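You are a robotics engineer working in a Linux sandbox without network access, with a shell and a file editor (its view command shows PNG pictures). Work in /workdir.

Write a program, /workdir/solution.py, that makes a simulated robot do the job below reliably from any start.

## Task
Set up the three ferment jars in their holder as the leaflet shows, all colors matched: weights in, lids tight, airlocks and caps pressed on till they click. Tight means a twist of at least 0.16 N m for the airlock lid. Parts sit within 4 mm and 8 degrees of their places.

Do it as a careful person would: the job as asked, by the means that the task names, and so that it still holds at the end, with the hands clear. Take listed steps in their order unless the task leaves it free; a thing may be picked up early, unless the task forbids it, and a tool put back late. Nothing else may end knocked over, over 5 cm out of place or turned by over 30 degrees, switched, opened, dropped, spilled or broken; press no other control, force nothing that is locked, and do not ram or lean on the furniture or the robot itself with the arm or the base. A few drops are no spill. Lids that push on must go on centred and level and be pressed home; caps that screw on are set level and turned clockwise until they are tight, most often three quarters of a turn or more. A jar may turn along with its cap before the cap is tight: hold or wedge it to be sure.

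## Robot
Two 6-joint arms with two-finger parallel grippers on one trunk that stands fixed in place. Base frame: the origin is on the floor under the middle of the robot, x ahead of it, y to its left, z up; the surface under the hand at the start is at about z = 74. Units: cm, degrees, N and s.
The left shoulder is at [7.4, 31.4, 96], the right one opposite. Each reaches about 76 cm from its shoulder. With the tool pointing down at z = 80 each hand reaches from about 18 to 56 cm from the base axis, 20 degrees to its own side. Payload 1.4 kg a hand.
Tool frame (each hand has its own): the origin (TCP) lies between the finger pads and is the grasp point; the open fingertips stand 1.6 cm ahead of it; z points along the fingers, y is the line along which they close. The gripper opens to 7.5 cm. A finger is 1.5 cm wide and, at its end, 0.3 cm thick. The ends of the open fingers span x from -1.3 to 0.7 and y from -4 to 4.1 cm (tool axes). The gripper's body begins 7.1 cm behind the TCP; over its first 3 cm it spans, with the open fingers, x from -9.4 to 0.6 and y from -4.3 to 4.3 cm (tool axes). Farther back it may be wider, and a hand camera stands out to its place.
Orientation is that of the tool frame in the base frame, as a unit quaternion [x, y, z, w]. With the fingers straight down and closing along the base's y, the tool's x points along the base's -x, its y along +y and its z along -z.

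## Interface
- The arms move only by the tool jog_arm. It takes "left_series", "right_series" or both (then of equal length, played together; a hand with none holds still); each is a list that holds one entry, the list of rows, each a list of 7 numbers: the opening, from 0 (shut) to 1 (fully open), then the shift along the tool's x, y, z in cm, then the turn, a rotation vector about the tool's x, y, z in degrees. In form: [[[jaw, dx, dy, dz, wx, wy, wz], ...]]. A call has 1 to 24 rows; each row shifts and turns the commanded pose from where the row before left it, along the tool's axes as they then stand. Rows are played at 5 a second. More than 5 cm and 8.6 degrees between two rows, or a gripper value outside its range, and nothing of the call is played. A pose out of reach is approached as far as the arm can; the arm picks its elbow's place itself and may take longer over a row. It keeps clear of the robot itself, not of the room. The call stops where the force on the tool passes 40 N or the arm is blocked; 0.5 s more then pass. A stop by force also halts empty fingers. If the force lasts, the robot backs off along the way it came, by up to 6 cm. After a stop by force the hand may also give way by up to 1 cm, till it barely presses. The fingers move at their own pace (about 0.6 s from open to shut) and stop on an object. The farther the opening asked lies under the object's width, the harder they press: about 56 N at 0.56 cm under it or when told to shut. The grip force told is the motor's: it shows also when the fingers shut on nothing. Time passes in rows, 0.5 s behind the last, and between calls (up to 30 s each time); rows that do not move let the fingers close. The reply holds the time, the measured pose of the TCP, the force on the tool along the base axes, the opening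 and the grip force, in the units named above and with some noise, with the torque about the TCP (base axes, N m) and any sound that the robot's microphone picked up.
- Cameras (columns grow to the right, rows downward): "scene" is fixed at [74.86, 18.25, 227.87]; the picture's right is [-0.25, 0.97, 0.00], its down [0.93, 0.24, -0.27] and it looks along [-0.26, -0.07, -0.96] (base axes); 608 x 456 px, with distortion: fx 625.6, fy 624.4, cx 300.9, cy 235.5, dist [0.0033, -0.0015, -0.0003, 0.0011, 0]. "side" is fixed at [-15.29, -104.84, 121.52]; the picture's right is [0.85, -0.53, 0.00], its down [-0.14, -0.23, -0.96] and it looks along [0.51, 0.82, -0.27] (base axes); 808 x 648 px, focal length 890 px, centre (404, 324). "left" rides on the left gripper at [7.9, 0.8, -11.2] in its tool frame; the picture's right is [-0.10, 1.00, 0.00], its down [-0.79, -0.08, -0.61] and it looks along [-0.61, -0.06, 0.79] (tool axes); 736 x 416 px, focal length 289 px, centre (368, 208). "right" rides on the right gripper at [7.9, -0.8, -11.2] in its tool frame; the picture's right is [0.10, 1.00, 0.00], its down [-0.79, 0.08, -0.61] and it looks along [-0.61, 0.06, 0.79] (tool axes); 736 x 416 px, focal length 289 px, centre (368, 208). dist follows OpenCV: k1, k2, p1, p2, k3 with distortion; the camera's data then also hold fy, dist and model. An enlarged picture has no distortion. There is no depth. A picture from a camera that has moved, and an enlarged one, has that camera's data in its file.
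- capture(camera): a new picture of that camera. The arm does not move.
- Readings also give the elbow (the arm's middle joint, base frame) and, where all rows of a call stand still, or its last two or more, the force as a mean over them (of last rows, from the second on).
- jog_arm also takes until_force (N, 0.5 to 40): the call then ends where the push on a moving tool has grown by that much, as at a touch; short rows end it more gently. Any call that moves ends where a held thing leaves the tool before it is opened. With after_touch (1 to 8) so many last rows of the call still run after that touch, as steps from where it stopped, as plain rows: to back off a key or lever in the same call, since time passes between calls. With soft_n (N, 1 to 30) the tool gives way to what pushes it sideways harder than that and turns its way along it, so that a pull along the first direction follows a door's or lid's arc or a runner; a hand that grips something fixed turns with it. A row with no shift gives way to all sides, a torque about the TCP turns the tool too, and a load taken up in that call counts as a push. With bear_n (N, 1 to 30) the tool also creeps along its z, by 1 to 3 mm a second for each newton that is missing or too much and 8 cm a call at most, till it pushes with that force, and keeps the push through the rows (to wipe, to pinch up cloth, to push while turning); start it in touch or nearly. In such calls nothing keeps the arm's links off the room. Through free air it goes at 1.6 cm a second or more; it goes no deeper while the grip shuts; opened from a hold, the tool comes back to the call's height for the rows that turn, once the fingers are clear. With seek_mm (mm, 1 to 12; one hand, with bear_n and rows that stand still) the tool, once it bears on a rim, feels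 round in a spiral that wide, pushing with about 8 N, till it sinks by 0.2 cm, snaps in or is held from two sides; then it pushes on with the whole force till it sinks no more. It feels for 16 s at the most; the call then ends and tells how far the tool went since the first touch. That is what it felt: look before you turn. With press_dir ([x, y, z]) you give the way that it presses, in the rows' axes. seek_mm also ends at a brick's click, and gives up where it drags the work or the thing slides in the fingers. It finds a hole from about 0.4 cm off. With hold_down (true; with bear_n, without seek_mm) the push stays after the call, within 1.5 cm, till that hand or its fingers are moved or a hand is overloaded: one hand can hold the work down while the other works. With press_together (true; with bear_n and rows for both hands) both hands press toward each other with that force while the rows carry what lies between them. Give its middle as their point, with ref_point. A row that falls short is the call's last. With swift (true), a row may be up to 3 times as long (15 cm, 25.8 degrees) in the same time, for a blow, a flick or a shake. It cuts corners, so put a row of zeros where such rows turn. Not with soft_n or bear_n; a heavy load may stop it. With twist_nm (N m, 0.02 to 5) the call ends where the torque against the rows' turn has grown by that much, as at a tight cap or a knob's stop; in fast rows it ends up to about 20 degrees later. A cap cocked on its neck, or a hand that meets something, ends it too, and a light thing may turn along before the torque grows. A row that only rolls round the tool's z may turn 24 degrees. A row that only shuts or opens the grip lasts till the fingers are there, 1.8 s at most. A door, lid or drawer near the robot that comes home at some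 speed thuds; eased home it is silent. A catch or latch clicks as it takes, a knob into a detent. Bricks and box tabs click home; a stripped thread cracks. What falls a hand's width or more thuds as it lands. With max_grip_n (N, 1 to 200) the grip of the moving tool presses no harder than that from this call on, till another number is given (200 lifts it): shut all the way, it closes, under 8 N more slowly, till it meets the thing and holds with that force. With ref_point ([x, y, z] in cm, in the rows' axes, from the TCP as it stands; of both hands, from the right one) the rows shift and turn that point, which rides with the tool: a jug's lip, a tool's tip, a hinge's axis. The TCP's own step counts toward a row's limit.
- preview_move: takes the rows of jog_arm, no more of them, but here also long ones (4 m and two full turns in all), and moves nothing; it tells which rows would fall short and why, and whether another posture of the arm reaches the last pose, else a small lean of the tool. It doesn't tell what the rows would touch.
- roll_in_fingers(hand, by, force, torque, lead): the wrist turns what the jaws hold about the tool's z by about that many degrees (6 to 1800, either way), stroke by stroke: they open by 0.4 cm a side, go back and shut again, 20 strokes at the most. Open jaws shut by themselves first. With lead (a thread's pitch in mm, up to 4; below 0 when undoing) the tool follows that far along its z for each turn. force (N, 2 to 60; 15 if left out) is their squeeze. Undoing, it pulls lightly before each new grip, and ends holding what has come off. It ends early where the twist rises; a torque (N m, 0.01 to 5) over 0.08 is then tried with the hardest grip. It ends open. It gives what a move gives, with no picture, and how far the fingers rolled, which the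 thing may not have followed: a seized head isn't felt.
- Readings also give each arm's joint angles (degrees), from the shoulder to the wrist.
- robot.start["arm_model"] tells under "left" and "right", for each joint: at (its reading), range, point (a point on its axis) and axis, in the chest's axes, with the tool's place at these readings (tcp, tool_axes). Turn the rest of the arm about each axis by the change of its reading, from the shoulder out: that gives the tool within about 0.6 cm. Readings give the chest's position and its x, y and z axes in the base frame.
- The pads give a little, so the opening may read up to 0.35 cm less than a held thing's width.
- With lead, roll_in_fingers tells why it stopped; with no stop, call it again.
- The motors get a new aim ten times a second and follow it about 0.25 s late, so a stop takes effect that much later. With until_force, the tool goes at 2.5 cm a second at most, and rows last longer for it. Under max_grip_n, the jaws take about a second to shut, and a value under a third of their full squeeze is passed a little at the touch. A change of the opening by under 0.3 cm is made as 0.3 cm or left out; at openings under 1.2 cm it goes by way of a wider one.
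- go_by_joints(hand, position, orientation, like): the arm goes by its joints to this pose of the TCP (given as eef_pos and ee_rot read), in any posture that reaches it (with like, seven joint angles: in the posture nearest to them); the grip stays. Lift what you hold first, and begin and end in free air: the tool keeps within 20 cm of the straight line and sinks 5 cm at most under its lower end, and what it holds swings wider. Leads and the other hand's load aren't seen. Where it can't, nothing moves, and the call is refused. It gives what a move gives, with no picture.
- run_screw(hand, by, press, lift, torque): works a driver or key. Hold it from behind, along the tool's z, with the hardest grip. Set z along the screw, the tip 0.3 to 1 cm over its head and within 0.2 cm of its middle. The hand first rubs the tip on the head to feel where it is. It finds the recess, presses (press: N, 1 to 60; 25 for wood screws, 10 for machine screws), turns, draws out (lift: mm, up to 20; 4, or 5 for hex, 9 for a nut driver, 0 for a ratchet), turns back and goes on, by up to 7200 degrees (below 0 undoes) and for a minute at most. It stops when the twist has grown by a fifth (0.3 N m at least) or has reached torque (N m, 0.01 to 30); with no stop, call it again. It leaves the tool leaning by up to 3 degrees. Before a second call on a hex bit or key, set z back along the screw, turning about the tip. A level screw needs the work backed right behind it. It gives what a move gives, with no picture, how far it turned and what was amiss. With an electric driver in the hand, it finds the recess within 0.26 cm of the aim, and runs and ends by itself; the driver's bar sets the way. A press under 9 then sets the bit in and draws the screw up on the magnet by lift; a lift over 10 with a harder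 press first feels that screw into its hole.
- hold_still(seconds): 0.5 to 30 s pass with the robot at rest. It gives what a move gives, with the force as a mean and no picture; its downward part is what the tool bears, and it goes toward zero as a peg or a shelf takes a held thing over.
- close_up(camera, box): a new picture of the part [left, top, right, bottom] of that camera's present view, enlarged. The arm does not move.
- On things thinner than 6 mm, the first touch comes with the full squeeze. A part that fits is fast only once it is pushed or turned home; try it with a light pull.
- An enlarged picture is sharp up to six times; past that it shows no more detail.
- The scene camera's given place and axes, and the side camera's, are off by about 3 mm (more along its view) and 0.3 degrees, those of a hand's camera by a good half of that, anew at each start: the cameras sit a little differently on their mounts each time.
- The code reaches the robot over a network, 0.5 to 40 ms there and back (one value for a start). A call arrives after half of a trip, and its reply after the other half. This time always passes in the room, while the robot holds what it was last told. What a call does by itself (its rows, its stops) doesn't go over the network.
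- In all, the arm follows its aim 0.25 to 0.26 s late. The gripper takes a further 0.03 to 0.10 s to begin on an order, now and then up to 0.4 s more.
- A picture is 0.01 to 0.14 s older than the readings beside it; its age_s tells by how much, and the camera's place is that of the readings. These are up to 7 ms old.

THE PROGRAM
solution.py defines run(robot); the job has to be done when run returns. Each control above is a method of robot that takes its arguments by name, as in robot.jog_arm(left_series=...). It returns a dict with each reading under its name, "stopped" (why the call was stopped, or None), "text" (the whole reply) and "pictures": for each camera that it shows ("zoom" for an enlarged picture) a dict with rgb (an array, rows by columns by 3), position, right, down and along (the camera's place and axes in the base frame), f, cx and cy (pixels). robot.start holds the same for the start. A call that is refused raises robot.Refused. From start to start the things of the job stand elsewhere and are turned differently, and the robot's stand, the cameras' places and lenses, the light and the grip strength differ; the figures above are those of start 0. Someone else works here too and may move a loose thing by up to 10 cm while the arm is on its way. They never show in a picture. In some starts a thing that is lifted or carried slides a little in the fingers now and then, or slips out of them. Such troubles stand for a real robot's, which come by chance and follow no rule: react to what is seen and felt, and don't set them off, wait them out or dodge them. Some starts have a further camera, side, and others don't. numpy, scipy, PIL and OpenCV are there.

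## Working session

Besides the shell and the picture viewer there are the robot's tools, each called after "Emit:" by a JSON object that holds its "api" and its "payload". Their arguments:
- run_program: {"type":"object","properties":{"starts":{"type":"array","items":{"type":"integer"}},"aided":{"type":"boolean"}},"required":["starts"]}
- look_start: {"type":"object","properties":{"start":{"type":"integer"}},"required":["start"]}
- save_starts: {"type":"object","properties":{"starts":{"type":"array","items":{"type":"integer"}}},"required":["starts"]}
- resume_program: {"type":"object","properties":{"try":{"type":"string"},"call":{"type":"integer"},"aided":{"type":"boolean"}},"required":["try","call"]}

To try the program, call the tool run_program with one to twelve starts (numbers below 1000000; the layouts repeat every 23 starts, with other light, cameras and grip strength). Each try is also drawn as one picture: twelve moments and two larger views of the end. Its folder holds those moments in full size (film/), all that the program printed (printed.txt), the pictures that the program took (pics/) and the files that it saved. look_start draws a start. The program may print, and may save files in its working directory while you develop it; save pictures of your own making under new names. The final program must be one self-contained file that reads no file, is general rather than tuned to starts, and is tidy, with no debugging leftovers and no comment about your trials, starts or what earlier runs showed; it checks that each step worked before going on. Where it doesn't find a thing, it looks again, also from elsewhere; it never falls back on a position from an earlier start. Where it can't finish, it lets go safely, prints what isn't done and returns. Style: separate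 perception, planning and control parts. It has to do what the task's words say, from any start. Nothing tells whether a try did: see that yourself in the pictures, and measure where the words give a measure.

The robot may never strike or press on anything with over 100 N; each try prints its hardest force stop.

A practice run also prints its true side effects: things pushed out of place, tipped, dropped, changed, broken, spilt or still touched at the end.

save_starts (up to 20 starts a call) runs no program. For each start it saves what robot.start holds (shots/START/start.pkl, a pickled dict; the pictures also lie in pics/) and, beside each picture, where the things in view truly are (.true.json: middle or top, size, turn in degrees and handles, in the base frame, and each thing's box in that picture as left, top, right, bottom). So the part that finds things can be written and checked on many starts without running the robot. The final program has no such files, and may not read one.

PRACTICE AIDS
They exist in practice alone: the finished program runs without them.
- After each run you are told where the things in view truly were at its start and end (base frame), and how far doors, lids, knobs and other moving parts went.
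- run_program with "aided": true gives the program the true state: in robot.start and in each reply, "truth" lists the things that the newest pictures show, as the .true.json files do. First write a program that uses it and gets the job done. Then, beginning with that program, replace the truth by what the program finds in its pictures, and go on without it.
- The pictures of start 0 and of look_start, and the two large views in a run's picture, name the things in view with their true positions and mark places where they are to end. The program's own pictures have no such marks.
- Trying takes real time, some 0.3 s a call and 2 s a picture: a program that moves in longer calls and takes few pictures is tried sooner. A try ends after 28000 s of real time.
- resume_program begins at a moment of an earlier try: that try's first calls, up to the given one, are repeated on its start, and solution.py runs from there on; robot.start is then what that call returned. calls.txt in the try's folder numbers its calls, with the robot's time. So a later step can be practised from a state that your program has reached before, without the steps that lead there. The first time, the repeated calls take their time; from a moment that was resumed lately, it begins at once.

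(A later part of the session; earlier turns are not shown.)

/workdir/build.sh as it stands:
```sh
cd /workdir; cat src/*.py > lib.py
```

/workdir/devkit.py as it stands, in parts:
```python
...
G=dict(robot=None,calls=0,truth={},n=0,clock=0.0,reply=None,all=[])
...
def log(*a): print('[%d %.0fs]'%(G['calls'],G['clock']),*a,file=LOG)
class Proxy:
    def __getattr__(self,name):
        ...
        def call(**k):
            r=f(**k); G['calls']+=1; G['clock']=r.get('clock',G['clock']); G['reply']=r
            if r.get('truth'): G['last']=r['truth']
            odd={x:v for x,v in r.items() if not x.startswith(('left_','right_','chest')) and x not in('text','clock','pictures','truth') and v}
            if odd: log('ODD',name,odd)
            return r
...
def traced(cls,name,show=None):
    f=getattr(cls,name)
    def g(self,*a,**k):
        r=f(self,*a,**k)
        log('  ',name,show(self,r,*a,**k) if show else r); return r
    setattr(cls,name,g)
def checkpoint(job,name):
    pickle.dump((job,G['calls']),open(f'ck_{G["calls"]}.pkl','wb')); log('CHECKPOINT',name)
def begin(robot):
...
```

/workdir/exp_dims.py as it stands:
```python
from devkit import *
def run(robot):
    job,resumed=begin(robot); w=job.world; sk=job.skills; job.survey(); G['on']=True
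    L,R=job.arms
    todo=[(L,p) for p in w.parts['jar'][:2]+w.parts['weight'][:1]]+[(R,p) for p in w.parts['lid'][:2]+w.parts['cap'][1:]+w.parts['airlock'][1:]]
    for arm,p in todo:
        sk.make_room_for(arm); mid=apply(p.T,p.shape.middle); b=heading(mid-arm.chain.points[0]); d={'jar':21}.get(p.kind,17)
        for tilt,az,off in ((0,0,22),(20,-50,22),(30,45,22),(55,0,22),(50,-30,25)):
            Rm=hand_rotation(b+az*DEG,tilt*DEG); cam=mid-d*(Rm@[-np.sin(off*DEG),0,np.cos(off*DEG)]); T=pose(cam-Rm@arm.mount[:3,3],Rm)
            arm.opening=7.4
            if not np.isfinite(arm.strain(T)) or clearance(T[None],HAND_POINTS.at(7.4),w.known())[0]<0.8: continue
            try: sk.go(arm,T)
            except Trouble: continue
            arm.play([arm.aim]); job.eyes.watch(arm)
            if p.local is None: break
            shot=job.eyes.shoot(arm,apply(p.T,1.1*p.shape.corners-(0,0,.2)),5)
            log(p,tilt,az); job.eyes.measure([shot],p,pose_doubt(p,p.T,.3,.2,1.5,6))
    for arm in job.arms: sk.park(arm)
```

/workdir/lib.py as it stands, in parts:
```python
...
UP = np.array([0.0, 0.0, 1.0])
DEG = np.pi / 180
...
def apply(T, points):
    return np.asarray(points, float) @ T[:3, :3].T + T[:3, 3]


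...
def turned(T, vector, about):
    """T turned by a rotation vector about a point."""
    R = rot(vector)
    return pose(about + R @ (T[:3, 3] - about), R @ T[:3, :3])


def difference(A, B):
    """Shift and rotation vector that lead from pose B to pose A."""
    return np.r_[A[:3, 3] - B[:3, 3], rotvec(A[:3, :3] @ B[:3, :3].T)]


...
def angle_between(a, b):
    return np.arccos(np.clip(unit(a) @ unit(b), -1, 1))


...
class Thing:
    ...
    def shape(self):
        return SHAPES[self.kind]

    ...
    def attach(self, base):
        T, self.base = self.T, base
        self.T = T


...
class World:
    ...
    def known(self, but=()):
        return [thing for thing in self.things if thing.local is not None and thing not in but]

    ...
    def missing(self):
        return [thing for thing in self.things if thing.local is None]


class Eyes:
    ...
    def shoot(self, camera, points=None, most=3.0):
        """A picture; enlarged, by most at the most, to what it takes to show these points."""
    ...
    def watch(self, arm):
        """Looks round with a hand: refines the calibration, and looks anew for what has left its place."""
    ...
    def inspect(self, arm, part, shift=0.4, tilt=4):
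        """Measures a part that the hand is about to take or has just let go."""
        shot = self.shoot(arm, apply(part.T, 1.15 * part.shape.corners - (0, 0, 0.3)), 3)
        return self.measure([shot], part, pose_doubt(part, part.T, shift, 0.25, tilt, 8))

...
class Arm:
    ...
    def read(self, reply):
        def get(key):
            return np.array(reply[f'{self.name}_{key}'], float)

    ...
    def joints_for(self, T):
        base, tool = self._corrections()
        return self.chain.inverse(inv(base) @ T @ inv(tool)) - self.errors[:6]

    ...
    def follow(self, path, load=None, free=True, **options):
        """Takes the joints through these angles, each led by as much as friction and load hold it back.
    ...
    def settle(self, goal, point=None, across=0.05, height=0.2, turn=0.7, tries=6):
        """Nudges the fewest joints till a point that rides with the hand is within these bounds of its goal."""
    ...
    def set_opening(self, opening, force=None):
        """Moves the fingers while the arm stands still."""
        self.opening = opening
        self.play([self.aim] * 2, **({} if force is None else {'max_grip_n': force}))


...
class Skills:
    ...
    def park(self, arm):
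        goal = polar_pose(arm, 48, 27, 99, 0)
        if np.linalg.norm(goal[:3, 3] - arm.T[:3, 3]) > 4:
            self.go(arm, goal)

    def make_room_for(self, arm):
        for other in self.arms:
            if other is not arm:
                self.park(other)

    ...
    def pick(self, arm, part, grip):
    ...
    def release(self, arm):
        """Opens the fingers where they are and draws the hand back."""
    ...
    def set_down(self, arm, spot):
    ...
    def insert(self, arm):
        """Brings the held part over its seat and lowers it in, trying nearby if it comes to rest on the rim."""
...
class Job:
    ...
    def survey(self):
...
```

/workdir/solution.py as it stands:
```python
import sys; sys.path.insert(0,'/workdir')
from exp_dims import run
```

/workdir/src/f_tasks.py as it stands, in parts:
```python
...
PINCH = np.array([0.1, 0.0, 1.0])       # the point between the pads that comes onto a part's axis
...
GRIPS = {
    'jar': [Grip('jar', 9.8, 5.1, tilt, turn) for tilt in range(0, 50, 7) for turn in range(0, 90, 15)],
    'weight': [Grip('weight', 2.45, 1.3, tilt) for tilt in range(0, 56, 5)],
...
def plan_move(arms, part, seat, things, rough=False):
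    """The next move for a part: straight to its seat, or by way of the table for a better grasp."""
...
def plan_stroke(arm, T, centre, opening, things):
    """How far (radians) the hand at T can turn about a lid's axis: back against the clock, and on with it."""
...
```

```bash
cd /workdir && sed -i "s/Grip('jar', 9.8, 5.1,/Grip('jar', 9.8, 5.15,/" src/f_tasks.py && sh build.sh && python3 - <<'E'
s=open('devkit.py').read()
s=s.replace("if not x.startswith(('left_','right_','chest'))","if not x.startswith(('left','right','chest'))")
s+='''
def true(name,near):
    c=[t for t in G.get('last') or [] if name==t['name'] or (name=='jar' and 'ferment jar' in t['name'])]
    if not c: return None
    t=min(c,key=lambda t:np.linalg.norm(np.array(t['centre'][:2])-near[:2]))
    return '%s yaw %s tilt %s z %s'%(t['centre'],t['yaw'],t['tilt'],t['foot_top_z'])
START=int(os.getcwd().split('start')[-1]) if 'start' in os.getcwd() else -1
'''
open('devkit.py','w').write(s)
E
cat > exp_run2.py <<'E'
from devkit import *
traced(Skills,'lower',lambda s,r,arm,goal:'h=%.2f lateral %s F %s'%(r,(arm.T[:2,3]-goal[:2,3]),arm.force))
traced(Arm,'set_opening',lambda s,r,o,force=None:'%.1f -> %.2f grip %s'%(o,s.width,s.reply[s.name+'_grip_force']))
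traced(Arm,'settle',lambda s,r,goal,*a,**k:'%s %s %s'%(r,difference(s.T,goal)[:3],np.round(difference(s.T,goal)[3:]/DEG,1)))
def peek(job,arm,part,name):
    job.eyes.shoot(arm,apply(part.T,part.shape.corners*1.5),2); log('TRUE',name,true(name,part.T[:3,3]),'| jar',true('jar',part.T[:3,3]),'| holder',true('jar holder',part.T[:3,3]))
def screw(job,arm,part,seat):
    sk=job.skills; things=job.world.known([part]); centre=seat[:3,3]; total=0
    peek(job,arm,part,'airlock lid')
    arm.follow([arm.q]*2,-4,False)
    for stroke in range(8):
        T=arm.T; back,on=plan_stroke(arm,T,centre,7.3,things); log('stroke',back/DEG,on/DEG)
        stiff=False
        if on>5*DEG:
            n=int(on/(6*DEG))+1
            path=arm.joints_for(np.array([turned(T,-UP*on*(k+1)/n,centre) for k in range(n)]))
            try: arm.follow(path,free=False,twist_nm=0.1)
            except Trouble as e: log('STOP',e); stiff=True
        done=-difference(arm.T,T)[5]%(2*np.pi); total+=done
        log('  turn %.0f h %.2f'%(total/DEG,part.T[2,3]-seat[2,3]),'tq',arm.torque,'F',arm.force,'w %.2f'%arm.width, 'aim',(arm.aim-arm.q)/DEG)
        peek(job,arm,part,'airlock lid')
        if stiff:
            arm.follow([arm.q]*2,-4,False); arm.set_opening(0,45); T=arm.T
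            limit=1.2 if START%2 else 0.5
            for k in range(1,16):
                goal=turned(T,-UP*k*1.5*DEG,centre)
                arm.follow([arm.joints_for(goal)],free=False)
                log('  tighten %.1f got %.1f'%(k*1.5,-difference(arm.T,T)[5]/DEG),'tq',arm.torque,'F',arm.force,'w %.2f'%arm.width)
                if k%3==0: peek(job,arm,part,'airlock lid')
                if arm.torque[2]>limit: break
            peek(job,arm,part,'airlock lid')
            if arm.torque[2]>0.3: arm.follow([arm.q],free=False); return
        arm.follow([arm.q]*2,0,False); part.attach(None); arm.set_opening(7.3)
        T=arm.T; back=plan_stroke(arm,T,centre,7.3,things)[0]; n=int(back/(7*DEG))+1
        arm.follow(arm.joints_for(np.array([turned(T,UP*back*(k+1)/n,centre) for k in range(n)])))
        arm.settle(turned(T,UP*back,centre),apply(arm.T,PINCH),0.1,0.15,1,3)
        arm.set_opening(0,15); part.attach(arm); arm.follow([arm.q]*2,-4,False)
def press(job,arm,part,seat):
    name={'airlock':'airlock','cap':'airlock cap'}[part.kind]
    peek(job,arm,part,name)
    for F in (4,7,10,13,16,20,24,28):
        arm.follow([arm.q]*3,-F,False)
        log('  press',F,'h',part.T[:3,3]-seat[:3,3],'F',arm.force,'w %.2f'%arm.width)
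        text=arm.reply['text']
        peek(job,arm,part,name)
        if 'click' in text: log(text[-400:]); break
def run(robot):
    job,resumed=begin(robot); w=job.world; sk=job.skills
    if not resumed:
        job.survey(); G['on']=True
        log('missing',[str(t) for t in w.missing()])
        costs=[]
        for i in range(3):
            c=0; saved=[]
            for kind in ('jar','lid','airlock','cap'):
                p=w.parts[kind][i]; c+=plan_move(job.arms,p,w.seat(p),w.known([p]),True).cost; saved.append((p,p.T)); p.T=w.seat(p)
            for p,T in saved: p.T=T
            costs.append(c)
        job.chain=int(np.argmin(costs)); log('costs',costs)
    for kind in ('jar','lid','airlock','cap'):
        part=w.parts[kind][job.chain]
        if part.fitted: continue
        checkpoint(job,kind)
        for attempt in range(4):
            try:
                m=plan_move(job.arms,part,w.seat(part),w.known([part])); arm=m.arm
                log('MOVE',part,arm.name,'h',m.grip.height,'tilt',m.grip.tilt,'cost %.1f'%m.cost,None if m.spot is None else m.spot[:3,3])
                sk.make_room_for(arm); sk.pick(arm,part,m.grip)
                if m.spot is not None: sk.set_down(arm,m.spot); part.T=job.eyes.inspect(arm,part).T; continue
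                seat=sk.insert(arm)
                if kind=='lid': screw(job,arm,part,seat)
                if kind in('airlock','cap'): press(job,arm,part,seat)
                sk.release(arm)
                job.eyes.watch(arm)
                part.T=seat; fit=job.eyes.inspect(arm,part); log('AFTER',difference(fit.T,seat)[:3],angle_between(fit.T[:3,2],UP)/DEG)
                part.T=w.seat(part); part.attach(w.holder); part.fitted=True
                break
            except Trouble as e:
                log('TROUBLE',e); print('trouble',e)
                if arm.held or part.local is None: return
                sk.release(arm)
        else: return
    for arm in job.arms: sk.park(arm)
E
printf 'import sys; sys.path.insert(0,"/workdir")\nfrom exp_run2 import run\n' > solution.py; python3 -c "import exp_run2"
```

```text
(no output)
```

Emit:
{"api": "run_program", "payload": {"starts": [23,24,25,28], "aided": true}}

```text
start 23: the program ran to its end; ended at 221 s after 155 calls; force stops 0; side effects: fer lock is still touched; picture: runs/012_start23/film.png
truly, at the start (base frame, cm): jar holder middle [42.8, 14.9, 74.9], turned 30.0 degrees; cabbage ferment jar middle [56.2, 45.2, 80.2], turned -157.0 degrees; pickling weight middle [46.1, 58.3, 76.0], turned -155.0 degrees; beet ferment jar middle [54.5, 35.5, 80.2], turned -90.0 degrees; pickling weight middle [41.3, 48.4, 76.2], turned 179.0 degrees; carrot ferment jar middle [54.5, 53.5, 80.2], turned -90.0 degrees; pickling weight middle [47.0, 35.2, 76.2], turned 109.0 degrees; airlock lid middle [49.0, -25.5, 76.1], turned 90.0 degrees; airlock middle [67.2, -11.1, 75.6], turned 177.0 degrees; airlock cap middle [39.0, -13.8, 75.5], turned 175.0 degrees; airlock lid middle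 [48.2, -5.2, 76.1], turned 9.0 degrees; airlock middle [41.3, -21.5, 76.4], turned 164.0 degrees; airlock cap middle [42.5, -27.5, 75.5], turned -3.0 degrees; airlock lid middle [49.0, -16.5, 76.1], turned 90.0 degrees; airlock middle [57.0, -25.5, 78.7], turned 90.0 degrees; airlock cap middle [39.3, -5.4, 75.5], turned 1.0 degrees
truly, at the end (base frame, cm): jar holder middle [42.6, 16.5, 74.9], turned 23.0 degrees; cabbage ferment jar middle [56.2, 45.2, 80.2], turned -157.0 degrees; pickling weight middle [46.1, 58.3, 76.0], turned -155.0 degrees; beet ferment jar middle [54.5, 35.5, 80.2], turned -90.0 degrees; pickling weight middle [41.3, 48.4, 76.2], turned 179.0 degrees; carrot ferment jar middle [51.0, 21.3, 79.8], turned -70.0 degrees; pickling weight middle [47.0, 35.2, 76.2], turned 109.0 degrees; airlock lid middle [48.9, -25.5, 76.1], turned 90.0 degrees; airlock middle [67.2, -11.1, 75.6], turned 177.0 degrees; airlock cap middle [38.9, -13.8, 75.5], turned 174.0 degrees; airlock lid middle [48.2, -5.2, 76.1], turned 9.0 degrees; airlock middle [41.3, -21.5, 76.4], turned 164.0 degrees; airlock cap middle [42.4, -27.5, 75.5], turned -3.0 degrees; airlock lid middle [51.0, 21.3, 85.2], turned -70.0 degrees; airlock middle [51.0, 21.9, 90.4], turned 112.0 degrees; airlock cap middle [39.3, -5.4, 75.5], turned 1.0 degrees
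trouble the right arm was stopped (stopped in row 3 (right hand): the arm was blocked; the commanded pose is now the measured one)

start 24: the program ran to its end; ended at 272 s after 162 calls; force stops 0; side effects: fer lock is still touched; picture: runs/012_start24/film.png
truly, at the start (base frame, cm): jar holder middle [46.8, 15.6, 74.9], turned -35.0 degrees; cabbage ferment jar middle [59.3, 49.0, 80.2], turned -7.0 degrees; pickling weight middle [46.1, 55.8, 76.2], turned 81.0 degrees; beet ferment jar middle [60.9, 38.4, 80.2], turned -27.0 degrees; pickling weight middle [45.2, 45.9, 76.2], turned -1.0 degrees; carrot ferment jar middle [56.7, 59.2, 80.0], turned -34.0 degrees; pickling weight middle [51.9, 38.2, 76.2], turned 91.0 degrees; airlock lid middle [53.5, -27.9, 76.1], turned 156.0 degrees; airlock middle [63.5, -3.9, 76.4], turned 97.0 degrees; airlock cap middle [46.0, -16.5, 75.5], turned 90.0 degrees; airlock lid middle [53.9, -6.2, 76.1], turned 135.0 degrees; airlock middle [62.0, -16.5, 78.7], turned 90.0 degrees; airlock cap middle [46.0, -25.5, 75.5], turned 90.0 degrees; airlock lid middle [54.0, -16.5, 76.1], turned 90.0 degrees; airlock middle [61.2, -21.6, 76.4], turned 87.0 degrees; airlock cap middle [46.0, -7.5, 75.5], turned 90.0 degrees
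truly, at the end (base frame, cm): jar holder middle [48.2, 18.4, 74.9], turned 161.0 degrees; cabbage ferment jar middle [59.3, 49.0, 80.2], turned -7.0 degrees; pickling weight middle [46.1, 55.8, 76.2], turned 81.0 degrees; beet ferment jar middle [47.7, 17.3, 79.8], turned 161.0 degrees; pickling weight middle [45.2, 45.9, 76.2], turned -1.0 degrees; carrot ferment jar middle [56.7, 59.2, 80.0], turned -34.0 degrees; pickling weight middle [51.9, 38.2, 76.2], turned 90.0 degrees; airlock lid middle [53.4, -27.8, 76.1], turned 156.0 degrees; airlock middle [69.6, 17.9, 75.6], turned 61.0 degrees; airlock cap middle [45.9, -16.4, 75.5], turned 90.0 degrees; airlock lid middle [51.7, -2.2, 75.3], turned 117.0 degrees; airlock middle [47.5, 17.3, 85.9], turned 136.0 degrees; airlock cap middle [45.9, -25.4, 75.5], turned 90.0 degrees; airlock lid middle [53.9, -16.4, 76.1], turned 90.0 degrees; airlock middle [61.1, -21.3, 76.4], turned 80.0 degrees; airlock cap middle [45.8, -7.4, 75.5], turned 90.0 degrees
trouble the right arm was stopped (stopped in row 3 (right hand): the arm was blocked; the commanded pose is now the measured one)

start 25: the program ran to its end; ended at 294 s after 222 calls; force stops 0; side effects: fer cap is still touched; picture: runs/012_start25/film.png
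truly, at the start (base frame, cm): jar holder middle [51.2, 5.8, 74.9], turned 14.0 degrees; cabbage ferment jar middle [66.7, 28.9, 79.8], turned -6.0 degrees; pickling weight middle [48.5, 38.5, 76.2], turned 90.0 degrees; beet ferment jar middle [59.5, 20.5, 80.2], turned -90.0 degrees; pickling weight middle [50.2, 30.0, 76.2], turned 165.0 degrees; carrot ferment jar middle [58.4, 41.8, 80.2], turned -110.0 degrees; pickling weight middle [51.7, 23.2, 76.2], turned -120.0 degrees; airlock lid middle [54.0, -40.5, 76.1], turned 90.0 degrees; airlock middle [61.9, -15.8, 75.8], turned 143.0 degrees; airlock cap middle [44.8, -30.5, 75.5], turned 110.0 degrees; airlock lid middle [54.0, -22.5, 76.1], turned 90.0 degrees; airlock middle [70.1, -27.6, 75.6], turned -176.0 degrees; airlock cap middle [45.8, -37.6, 75.5], turned -23.0 degrees; airlock lid middle [54.0, -31.5, 76.1], turned 90.0 degrees; airlock middle [64.8, -35.0, 76.3], turned -87.0 degrees; airlock cap middle [46.0, -22.5, 75.5], turned 90.0 degrees
truly, at the end (base frame, cm): jar holder middle [51.2, 5.6, 74.9], turned 13.0 degrees; cabbage ferment jar middle [41.6, 4.7, 79.8], turned -79.0 degrees; pickling weight middle [48.5, 38.5, 76.2], turned 90.0 degrees; beet ferment jar middle [59.5, 20.5, 80.2], turned -90.0 degrees; pickling weight middle [50.2, 30.0, 76.2], turned 165.0 degrees; carrot ferment jar middle [58.4, 41.8, 80.2], turned -110.0 degrees; pickling weight middle [51.7, 23.2, 76.2], turned -120.0 degrees; airlock lid middle [41.6, 4.7, 85.2], turned -148.0 degrees; airlock middle [41.6, 4.7, 88.8], turned -164.0 degrees; airlock cap middle [42.3, 5.3, 92.6], turned 59.0 degrees; airlock lid middle [54.0, -22.5, 76.1], turned 90.0 degrees; airlock middle [70.1, -27.6, 75.6],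 turned -176.0 degrees; airlock cap middle [45.8, -37.6, 75.5], turned -23.0 degrees; airlock lid middle [54.0, -31.5, 76.1], turned 90.0 degrees; airlock middle [64.8, -35.0, 76.3], turned -87.0 degrees; airlock cap middle [46.0, -22.5, 75.5], turned 90.0 degrees
trouble the right arm was stopped (stopped in row 3 (right hand): the arm was blocked; the commanded pose is now the measured one)

start 28: the program ran to its end; ended at 231 s after 160 calls; force stops 0; side effects: fer lock is still touched; picture: runs/012_start28/film.png
truly, at the start (base frame, cm): jar holder middle [47.0, 19.0, 74.9], turned -90.0 degrees; cabbage ferment jar middle [60.6, 51.7, 79.9], turned 176.0 degrees; pickling weight middle [45.9, 57.7, 76.2], turned -71.0 degrees; beet ferment jar middle [59.9, 38.7, 80.0], turned -123.0 degrees; pickling weight middle [46.5, 48.2, 76.2], turned -42.0 degrees; carrot ferment jar middle [56.9, 64.3, 79.9], turned 32.0 degrees; pickling weight middle [38.1, 48.7, 76.0], turned 81.0 degrees; airlock lid middle [49.0, -20.5, 76.1], turned 90.0 degrees; airlock middle [55.7, -7.2, 76.4], turned -114.0 degrees; airlock cap middle [41.0, -11.5, 75.5], turned 90.0 degrees; airlock lid middle [49.0, -2.5, 76.1], turned 90.0 degrees; airlock middle [55.2, -16.7, 76.4], turned -127.0 degrees; airlock cap middle [38.8, -18.6, 75.5], turned -56.0 degrees; airlock lid middle [49.0, -11.5, 76.1], turned 90.0 degrees; airlock middle [61.2, -32.9, 75.6], turned 92.0 degrees; airlock cap middle [39.9, 0.0, 75.5], turned 16.0 degrees
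truly, at the end (base frame, cm): jar holder middle [47.3, 19.1, 74.9], turned -91.0 degrees; cabbage ferment jar middle [60.6, 51.7, 79.9], turned 176.0 degrees; pickling weight middle [45.9, 57.7, 76.2], turned -71.0 degrees; beet ferment jar middle [48.7, 19.2, 79.9], turned 178.0 degrees; pickling weight middle [46.5, 48.2, 76.2], turned -42.0 degrees; carrot ferment jar middle [56.9, 64.3, 79.9], turned 32.0 degrees; pickling weight middle [38.1, 48.7, 76.0], turned 81.0 degrees; airlock lid middle [49.0, -20.5, 76.1], turned 90.0 degrees; airlock middle [55.8, -7.2, 76.4], turned -114.0 degrees; airlock cap middle [41.0, -11.5, 75.5], turned 90.0 degrees; airlock lid middle [48.8, 19.4, 85.3], turned -171.0 degrees; airlock middle [48.9, 19.5, 89.0], turned 179.0 degrees; airlock cap middle [38.8, -18.6, 75.5], turned -56.0 degrees; airlock lid middle [49.0, -11.5, 76.1], turned 90.0 degrees; airlock middle [61.2, -32.9, 75.6], turned 92.0 degrees; airlock cap middle [39.9, 0.0, 75.5], turned 16.0 degrees
trouble the right arm was stopped (stopped in row 3 (right hand): the arm was blocked; the commanded pose is now the measured one)
```

```bash
cd /workdir; ./L 012_start23 0 9999 'look|set_open|settle' | sed 's/| holder/|H/; s/yaw/y/g; s/tilt/t/g' | cut -c1-200
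```

```text
[19 24s] missing []
[19 24s] costs [np.float64(2.6646744083401814), np.float64(1.2437332445894655), np.float64(1.0221354447881004)]
[19 24s] CHECKPOINT jar
[19 24s] MOVE orange jar left h 9.8 t 28 cost 0.1 None
[38 72s] lower h=-0.08 lateral [-0.03 0.01] F [-4.6 1.6 0.5]
[43 76s] AFTER [-0.14 0.08 0.15] 0.49901896206363217
[43 76s] CHECKPOINT lid
[43 76s] MOVE orange lid left h 1.05 t 45 cost 0.3 None
[64 102s] lower h=0.44 lateral [0.4 0.14] F [-1.8 0.9 4.]
[65 102s] TRUE airlock lid [50.9, 20.8, 85.9] y 120.0 t 2 z [84.5, 87.3] | jar [50.7, 20.8, 79.9] y -60.0 t 2 z [74.4, 85.4] |H [42.8, 14.9, 74.9] y 30.0 t 0 z [74.0, 75
[66 103s] stroke 80.0 85.0
[67 108s] turn 85 h 0.39 tq [-0.03 -0.12 0.08] F [-5. -0.3 3.8] w 5.73 aim [0.06 2.24 -0.01 0.91 1.59 0.02]
[68 108s] TRUE airlock lid [50.7, 20.7, 85.7] y 35.0 t 0 z [84.4, 87.0] | jar [50.6, 20.7, 79.8] y -61.0 t 0 z [74.4, 85.2] |H [42.8, 14.9, 74.9] y 30.0 t 0 z [74.0, 75.
[76 121s] stroke 0.0 165.0
[78 130s] turn 249 h 0.21 tq [-0.06 0.08 0.04] F [-2.6 -1.6 3.7] w 5.71 aim [-0.23 2.14 -0.16 1.38 2.22 -0.71]
[79 130s] TRUE airlock lid [50.5, 20.7, 85.5] y -129.0 t 0 z [84.2, 86.8] | jar [50.5, 20.7, 79.8] y -62.0 t 0 z [74.4, 85.2] |H [42.8, 14.9, 74.9] y 30.0 t 0 z [74.0, 7
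[87 144s] stroke 0.0 165.0
[89 153s] turn 414 h 0.11 tq [-0.05 0.02 0.03] F [-1.1 -0.5 3.7] w 5.73 aim [-0.1 2.23 0.02 1.27 2.14 -0.22]
[90 153s] TRUE airlock lid [50.4, 20.7, 85.3] y 66.0 t 0 z [84.0, 86.7] | jar [50.4, 20.7, 79.8] y -61.0 t 0 z [74.4, 85.2] |H [42.8, 14.9, 74.9] y 30.0 t 0 z [74.0, 75.
[96 165s] stroke 0.0 165.0
[97 170s] ODD jog_arm {'stopped': 'stopped in row 21 (left hand): the torque grew by the amount asked; the commanded pose is now the measured one', 'stopped in row 21 (left hand)': 'the torq
[97 170s] STOP the left arm was stopped (stopped in row 21 (left hand): the torque grew by the amount asked; the commanded pose is now the measured one)
[97 170s] turn 532 h 0.12 tq [0.1 0.05 0.] F [0.5 -0.4 0.7] w 5.63 aim [-0.1 0.24 0.29 0.61 -0.02 0.15]
[98 170s] TRUE airlock lid [50.6, 20.7, 85.2] y -50.0 t 0 z [83.9, 86.6] | jar [50.6, 20.7, 79.8] y -61.0 t 0 z [74.4, 85.2] |H [42.8, 14.9, 74.9] y 30.0 t 0 z [74.0, 75
[101 172s] tighten 1.5 got 0.8 tq [0.09 -0.04 0.17] F [-4.1 0.5 6.2] w 5.59
[102 173s] tighten 3.0 got 1.8 tq [0.07 -0.05 0.29] F [-2.1 0.1 6.1] w 5.59
[103 174s] tighten 4.5 got 3.1 tq [0.04 -0.07 0.22] F [-3.7 -0.4 6.] w 5.59
[104 174s] TRUE airlock lid [50.6, 20.7, 85.2] y -53.0 t 1 z [83.9, 86.6] | jar [50.6, 20.7, 79.8] y -62.0 t 1 z [74.4, 85.3] |H [42.8, 14.9, 74.9] y 30.0 t 0 z [74.0, 7
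[105 175s] tighten 6.0 got 5.0 tq [0.07 -0.14 0.25] F [-4.5 -0.2 5.2] w 5.59
[106 175s] tighten 7.5 got 6.4 tq [0.02 -0.1 0.3] F [-4.5 -1.1 4.8] w 5.59
[107 176s] tighten 9.0 got 7.7 tq [0.03 -0.11 0.33] F [-3.8 -1.1 5.1] w 5.59
[108 176s] TRUE airlock lid [50.6, 20.8, 85.2] y -58.0 t 1 z [83.9, 86.6] | jar [50.6, 20.7, 79.8] y -63.0 t 1 z [74.4, 85.3] |H [42.8, 14.9, 74.9] y 30.0 t 0 z [74.0, 7
[109 177s] tighten 10.5 got 9.2 tq [0.02 -0.11 0.34] F [-4.4 0.8 4.9] w 5.59
[110 178s] tighten 12.0 got 10.9 tq [0. -0.17 0.35] F [-3.4 -0.1 4.5] w 5.59
[111 178s] tighten 13.5 got 12.4 tq [-0.01 -0.1 0.29] F [-3.4 -1.4 5.4] w 5.59
[112 178s] TRUE airlock lid [50.6, 20.7, 85.2] y -62.0 t 1 z [83.9, 86.6] | jar [50.6, 20.7, 79.8] y -63.0 t 1 z [74.4, 85.3] |H [42.8, 14.9, 74.9] y 30.0 t 0 z [74.0, 7
[113 179s] tighten 15.0 got 13.5 tq [0.09 -0.15 0.41] F [-3.7 -1.6 6.] w 5.59
[114 180s] tighten 16.5 got 14.8 tq [-0.03 -0.13 0.4] F [-3. -0.9 5.2] w 5.59
[115 181s] tighten 18.0 got 16.2 tq [0.12 -0.18 0.4] F [-7.1 -0.9 5.3] w 5.59
[116 181s] TRUE airlock lid [50.8, 21.0, 85.2] y -66.0 t 1 z [83.9, 86.6] | jar [50.8, 21.0, 79.8] y -66.0 t 1 z [74.4, 85.2] |H [42.7, 15.6, 74.9] y 27.0 t 0 z [74.0, 7
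[117 181s] tighten 19.5 got 17.5 tq [0.09 -0.11 0.43] F [-4. -1.7 4.9] w 5.59
[118 182s] tighten 21.0 got 19.3 tq [0.04 -0.1 0.47] F [-3.4 -0.3 4.4] w 5.59
[119 183s] tighten 22.5 got 20.2 tq [-0.05 -0.05 0.42] F [-2.3 -0.8 4.6] w 5.59
[120 183s] TRUE airlock lid [51.0, 21.3, 85.2] y -70.0 t 0 z [83.9, 86.5] | jar [50.9, 21.3, 79.8] y -70.0 t 0 z [74.4, 85.2] |H [42.6, 16.4, 74.9] y 23.0 t 0 z [74.0, 7
[121 183s] TRUE airlock lid [51.0, 21.3, 85.2] y -70.0 t 0 z [83.9, 86.5] | jar [50.9, 21.3, 79.8] y -70.0 t 0 z [74.4, 85.2] |H [42.6, 16.4, 74.9] y 23.0 t 0 z [74.0, 7
[127 187s] AFTER [0.8 0.28 -0.07] 1.7029617904737888
[127 187s] CHECKPOINT airlock
[127 187s] MOVE orange airlock right h 5.6 t 67.5 cost 0.7 None
[149 217s] lower h=1.01 lateral [0.28 0.38] F [-2.5 -1.9 3.7]
[150 217s] TRUE airlock [50.6, 21.6, 90.0] y 111.0 t 1 z [86.5, 93.5] | jar [51.0, 21.3, 79.8] y -70.0 t 0 z [74.4, 85.2] |H [42.6, 16.4, 74.9] y 23.0 t 0 z [74.0, 75.8]
[151 218s] press 4 h [0.38 0.59 0.9] F [-0.5 0.5 5.5] w 3.11
[152 218s] TRUE airlock [50.7, 21.6, 90.0] y 111.0 t 1 z [86.5, 93.6] | jar [51.0, 21.3, 79.8] y -70.0 t 0 z [74.4, 85.2] |H [42.6, 16.4, 74.9] y 23.0 t 0 z [74.0, 75.8]
[153 220s] press 7 h [0.37 0.69 0.73] F [-3.1 -3.4 8.8] w 3.11
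[154 220s] TRUE airlock [50.7, 21.6, 90.0] y 111.0 t 1 z [86.5, 93.5] | jar [51.0, 21.3, 79.8] y -70.0 t 0 z [74.4, 85.2] |H [42.6, 16.4, 74.9] y 23.0 t 0 z [74.0, 75.8]
[155 221s] ODD jog_arm {'stopped': 'stopped in row 3 (right hand): the arm was blocked; the commanded pose is now the measured one', 'stops so far': 1, 'stopped in row 3 (right hand)': 'the 
[155 221s] TROUBLE the right arm was stopped (stopped in row 3 (right hand): the arm was blocked; the commanded pose is now the measured one)
```

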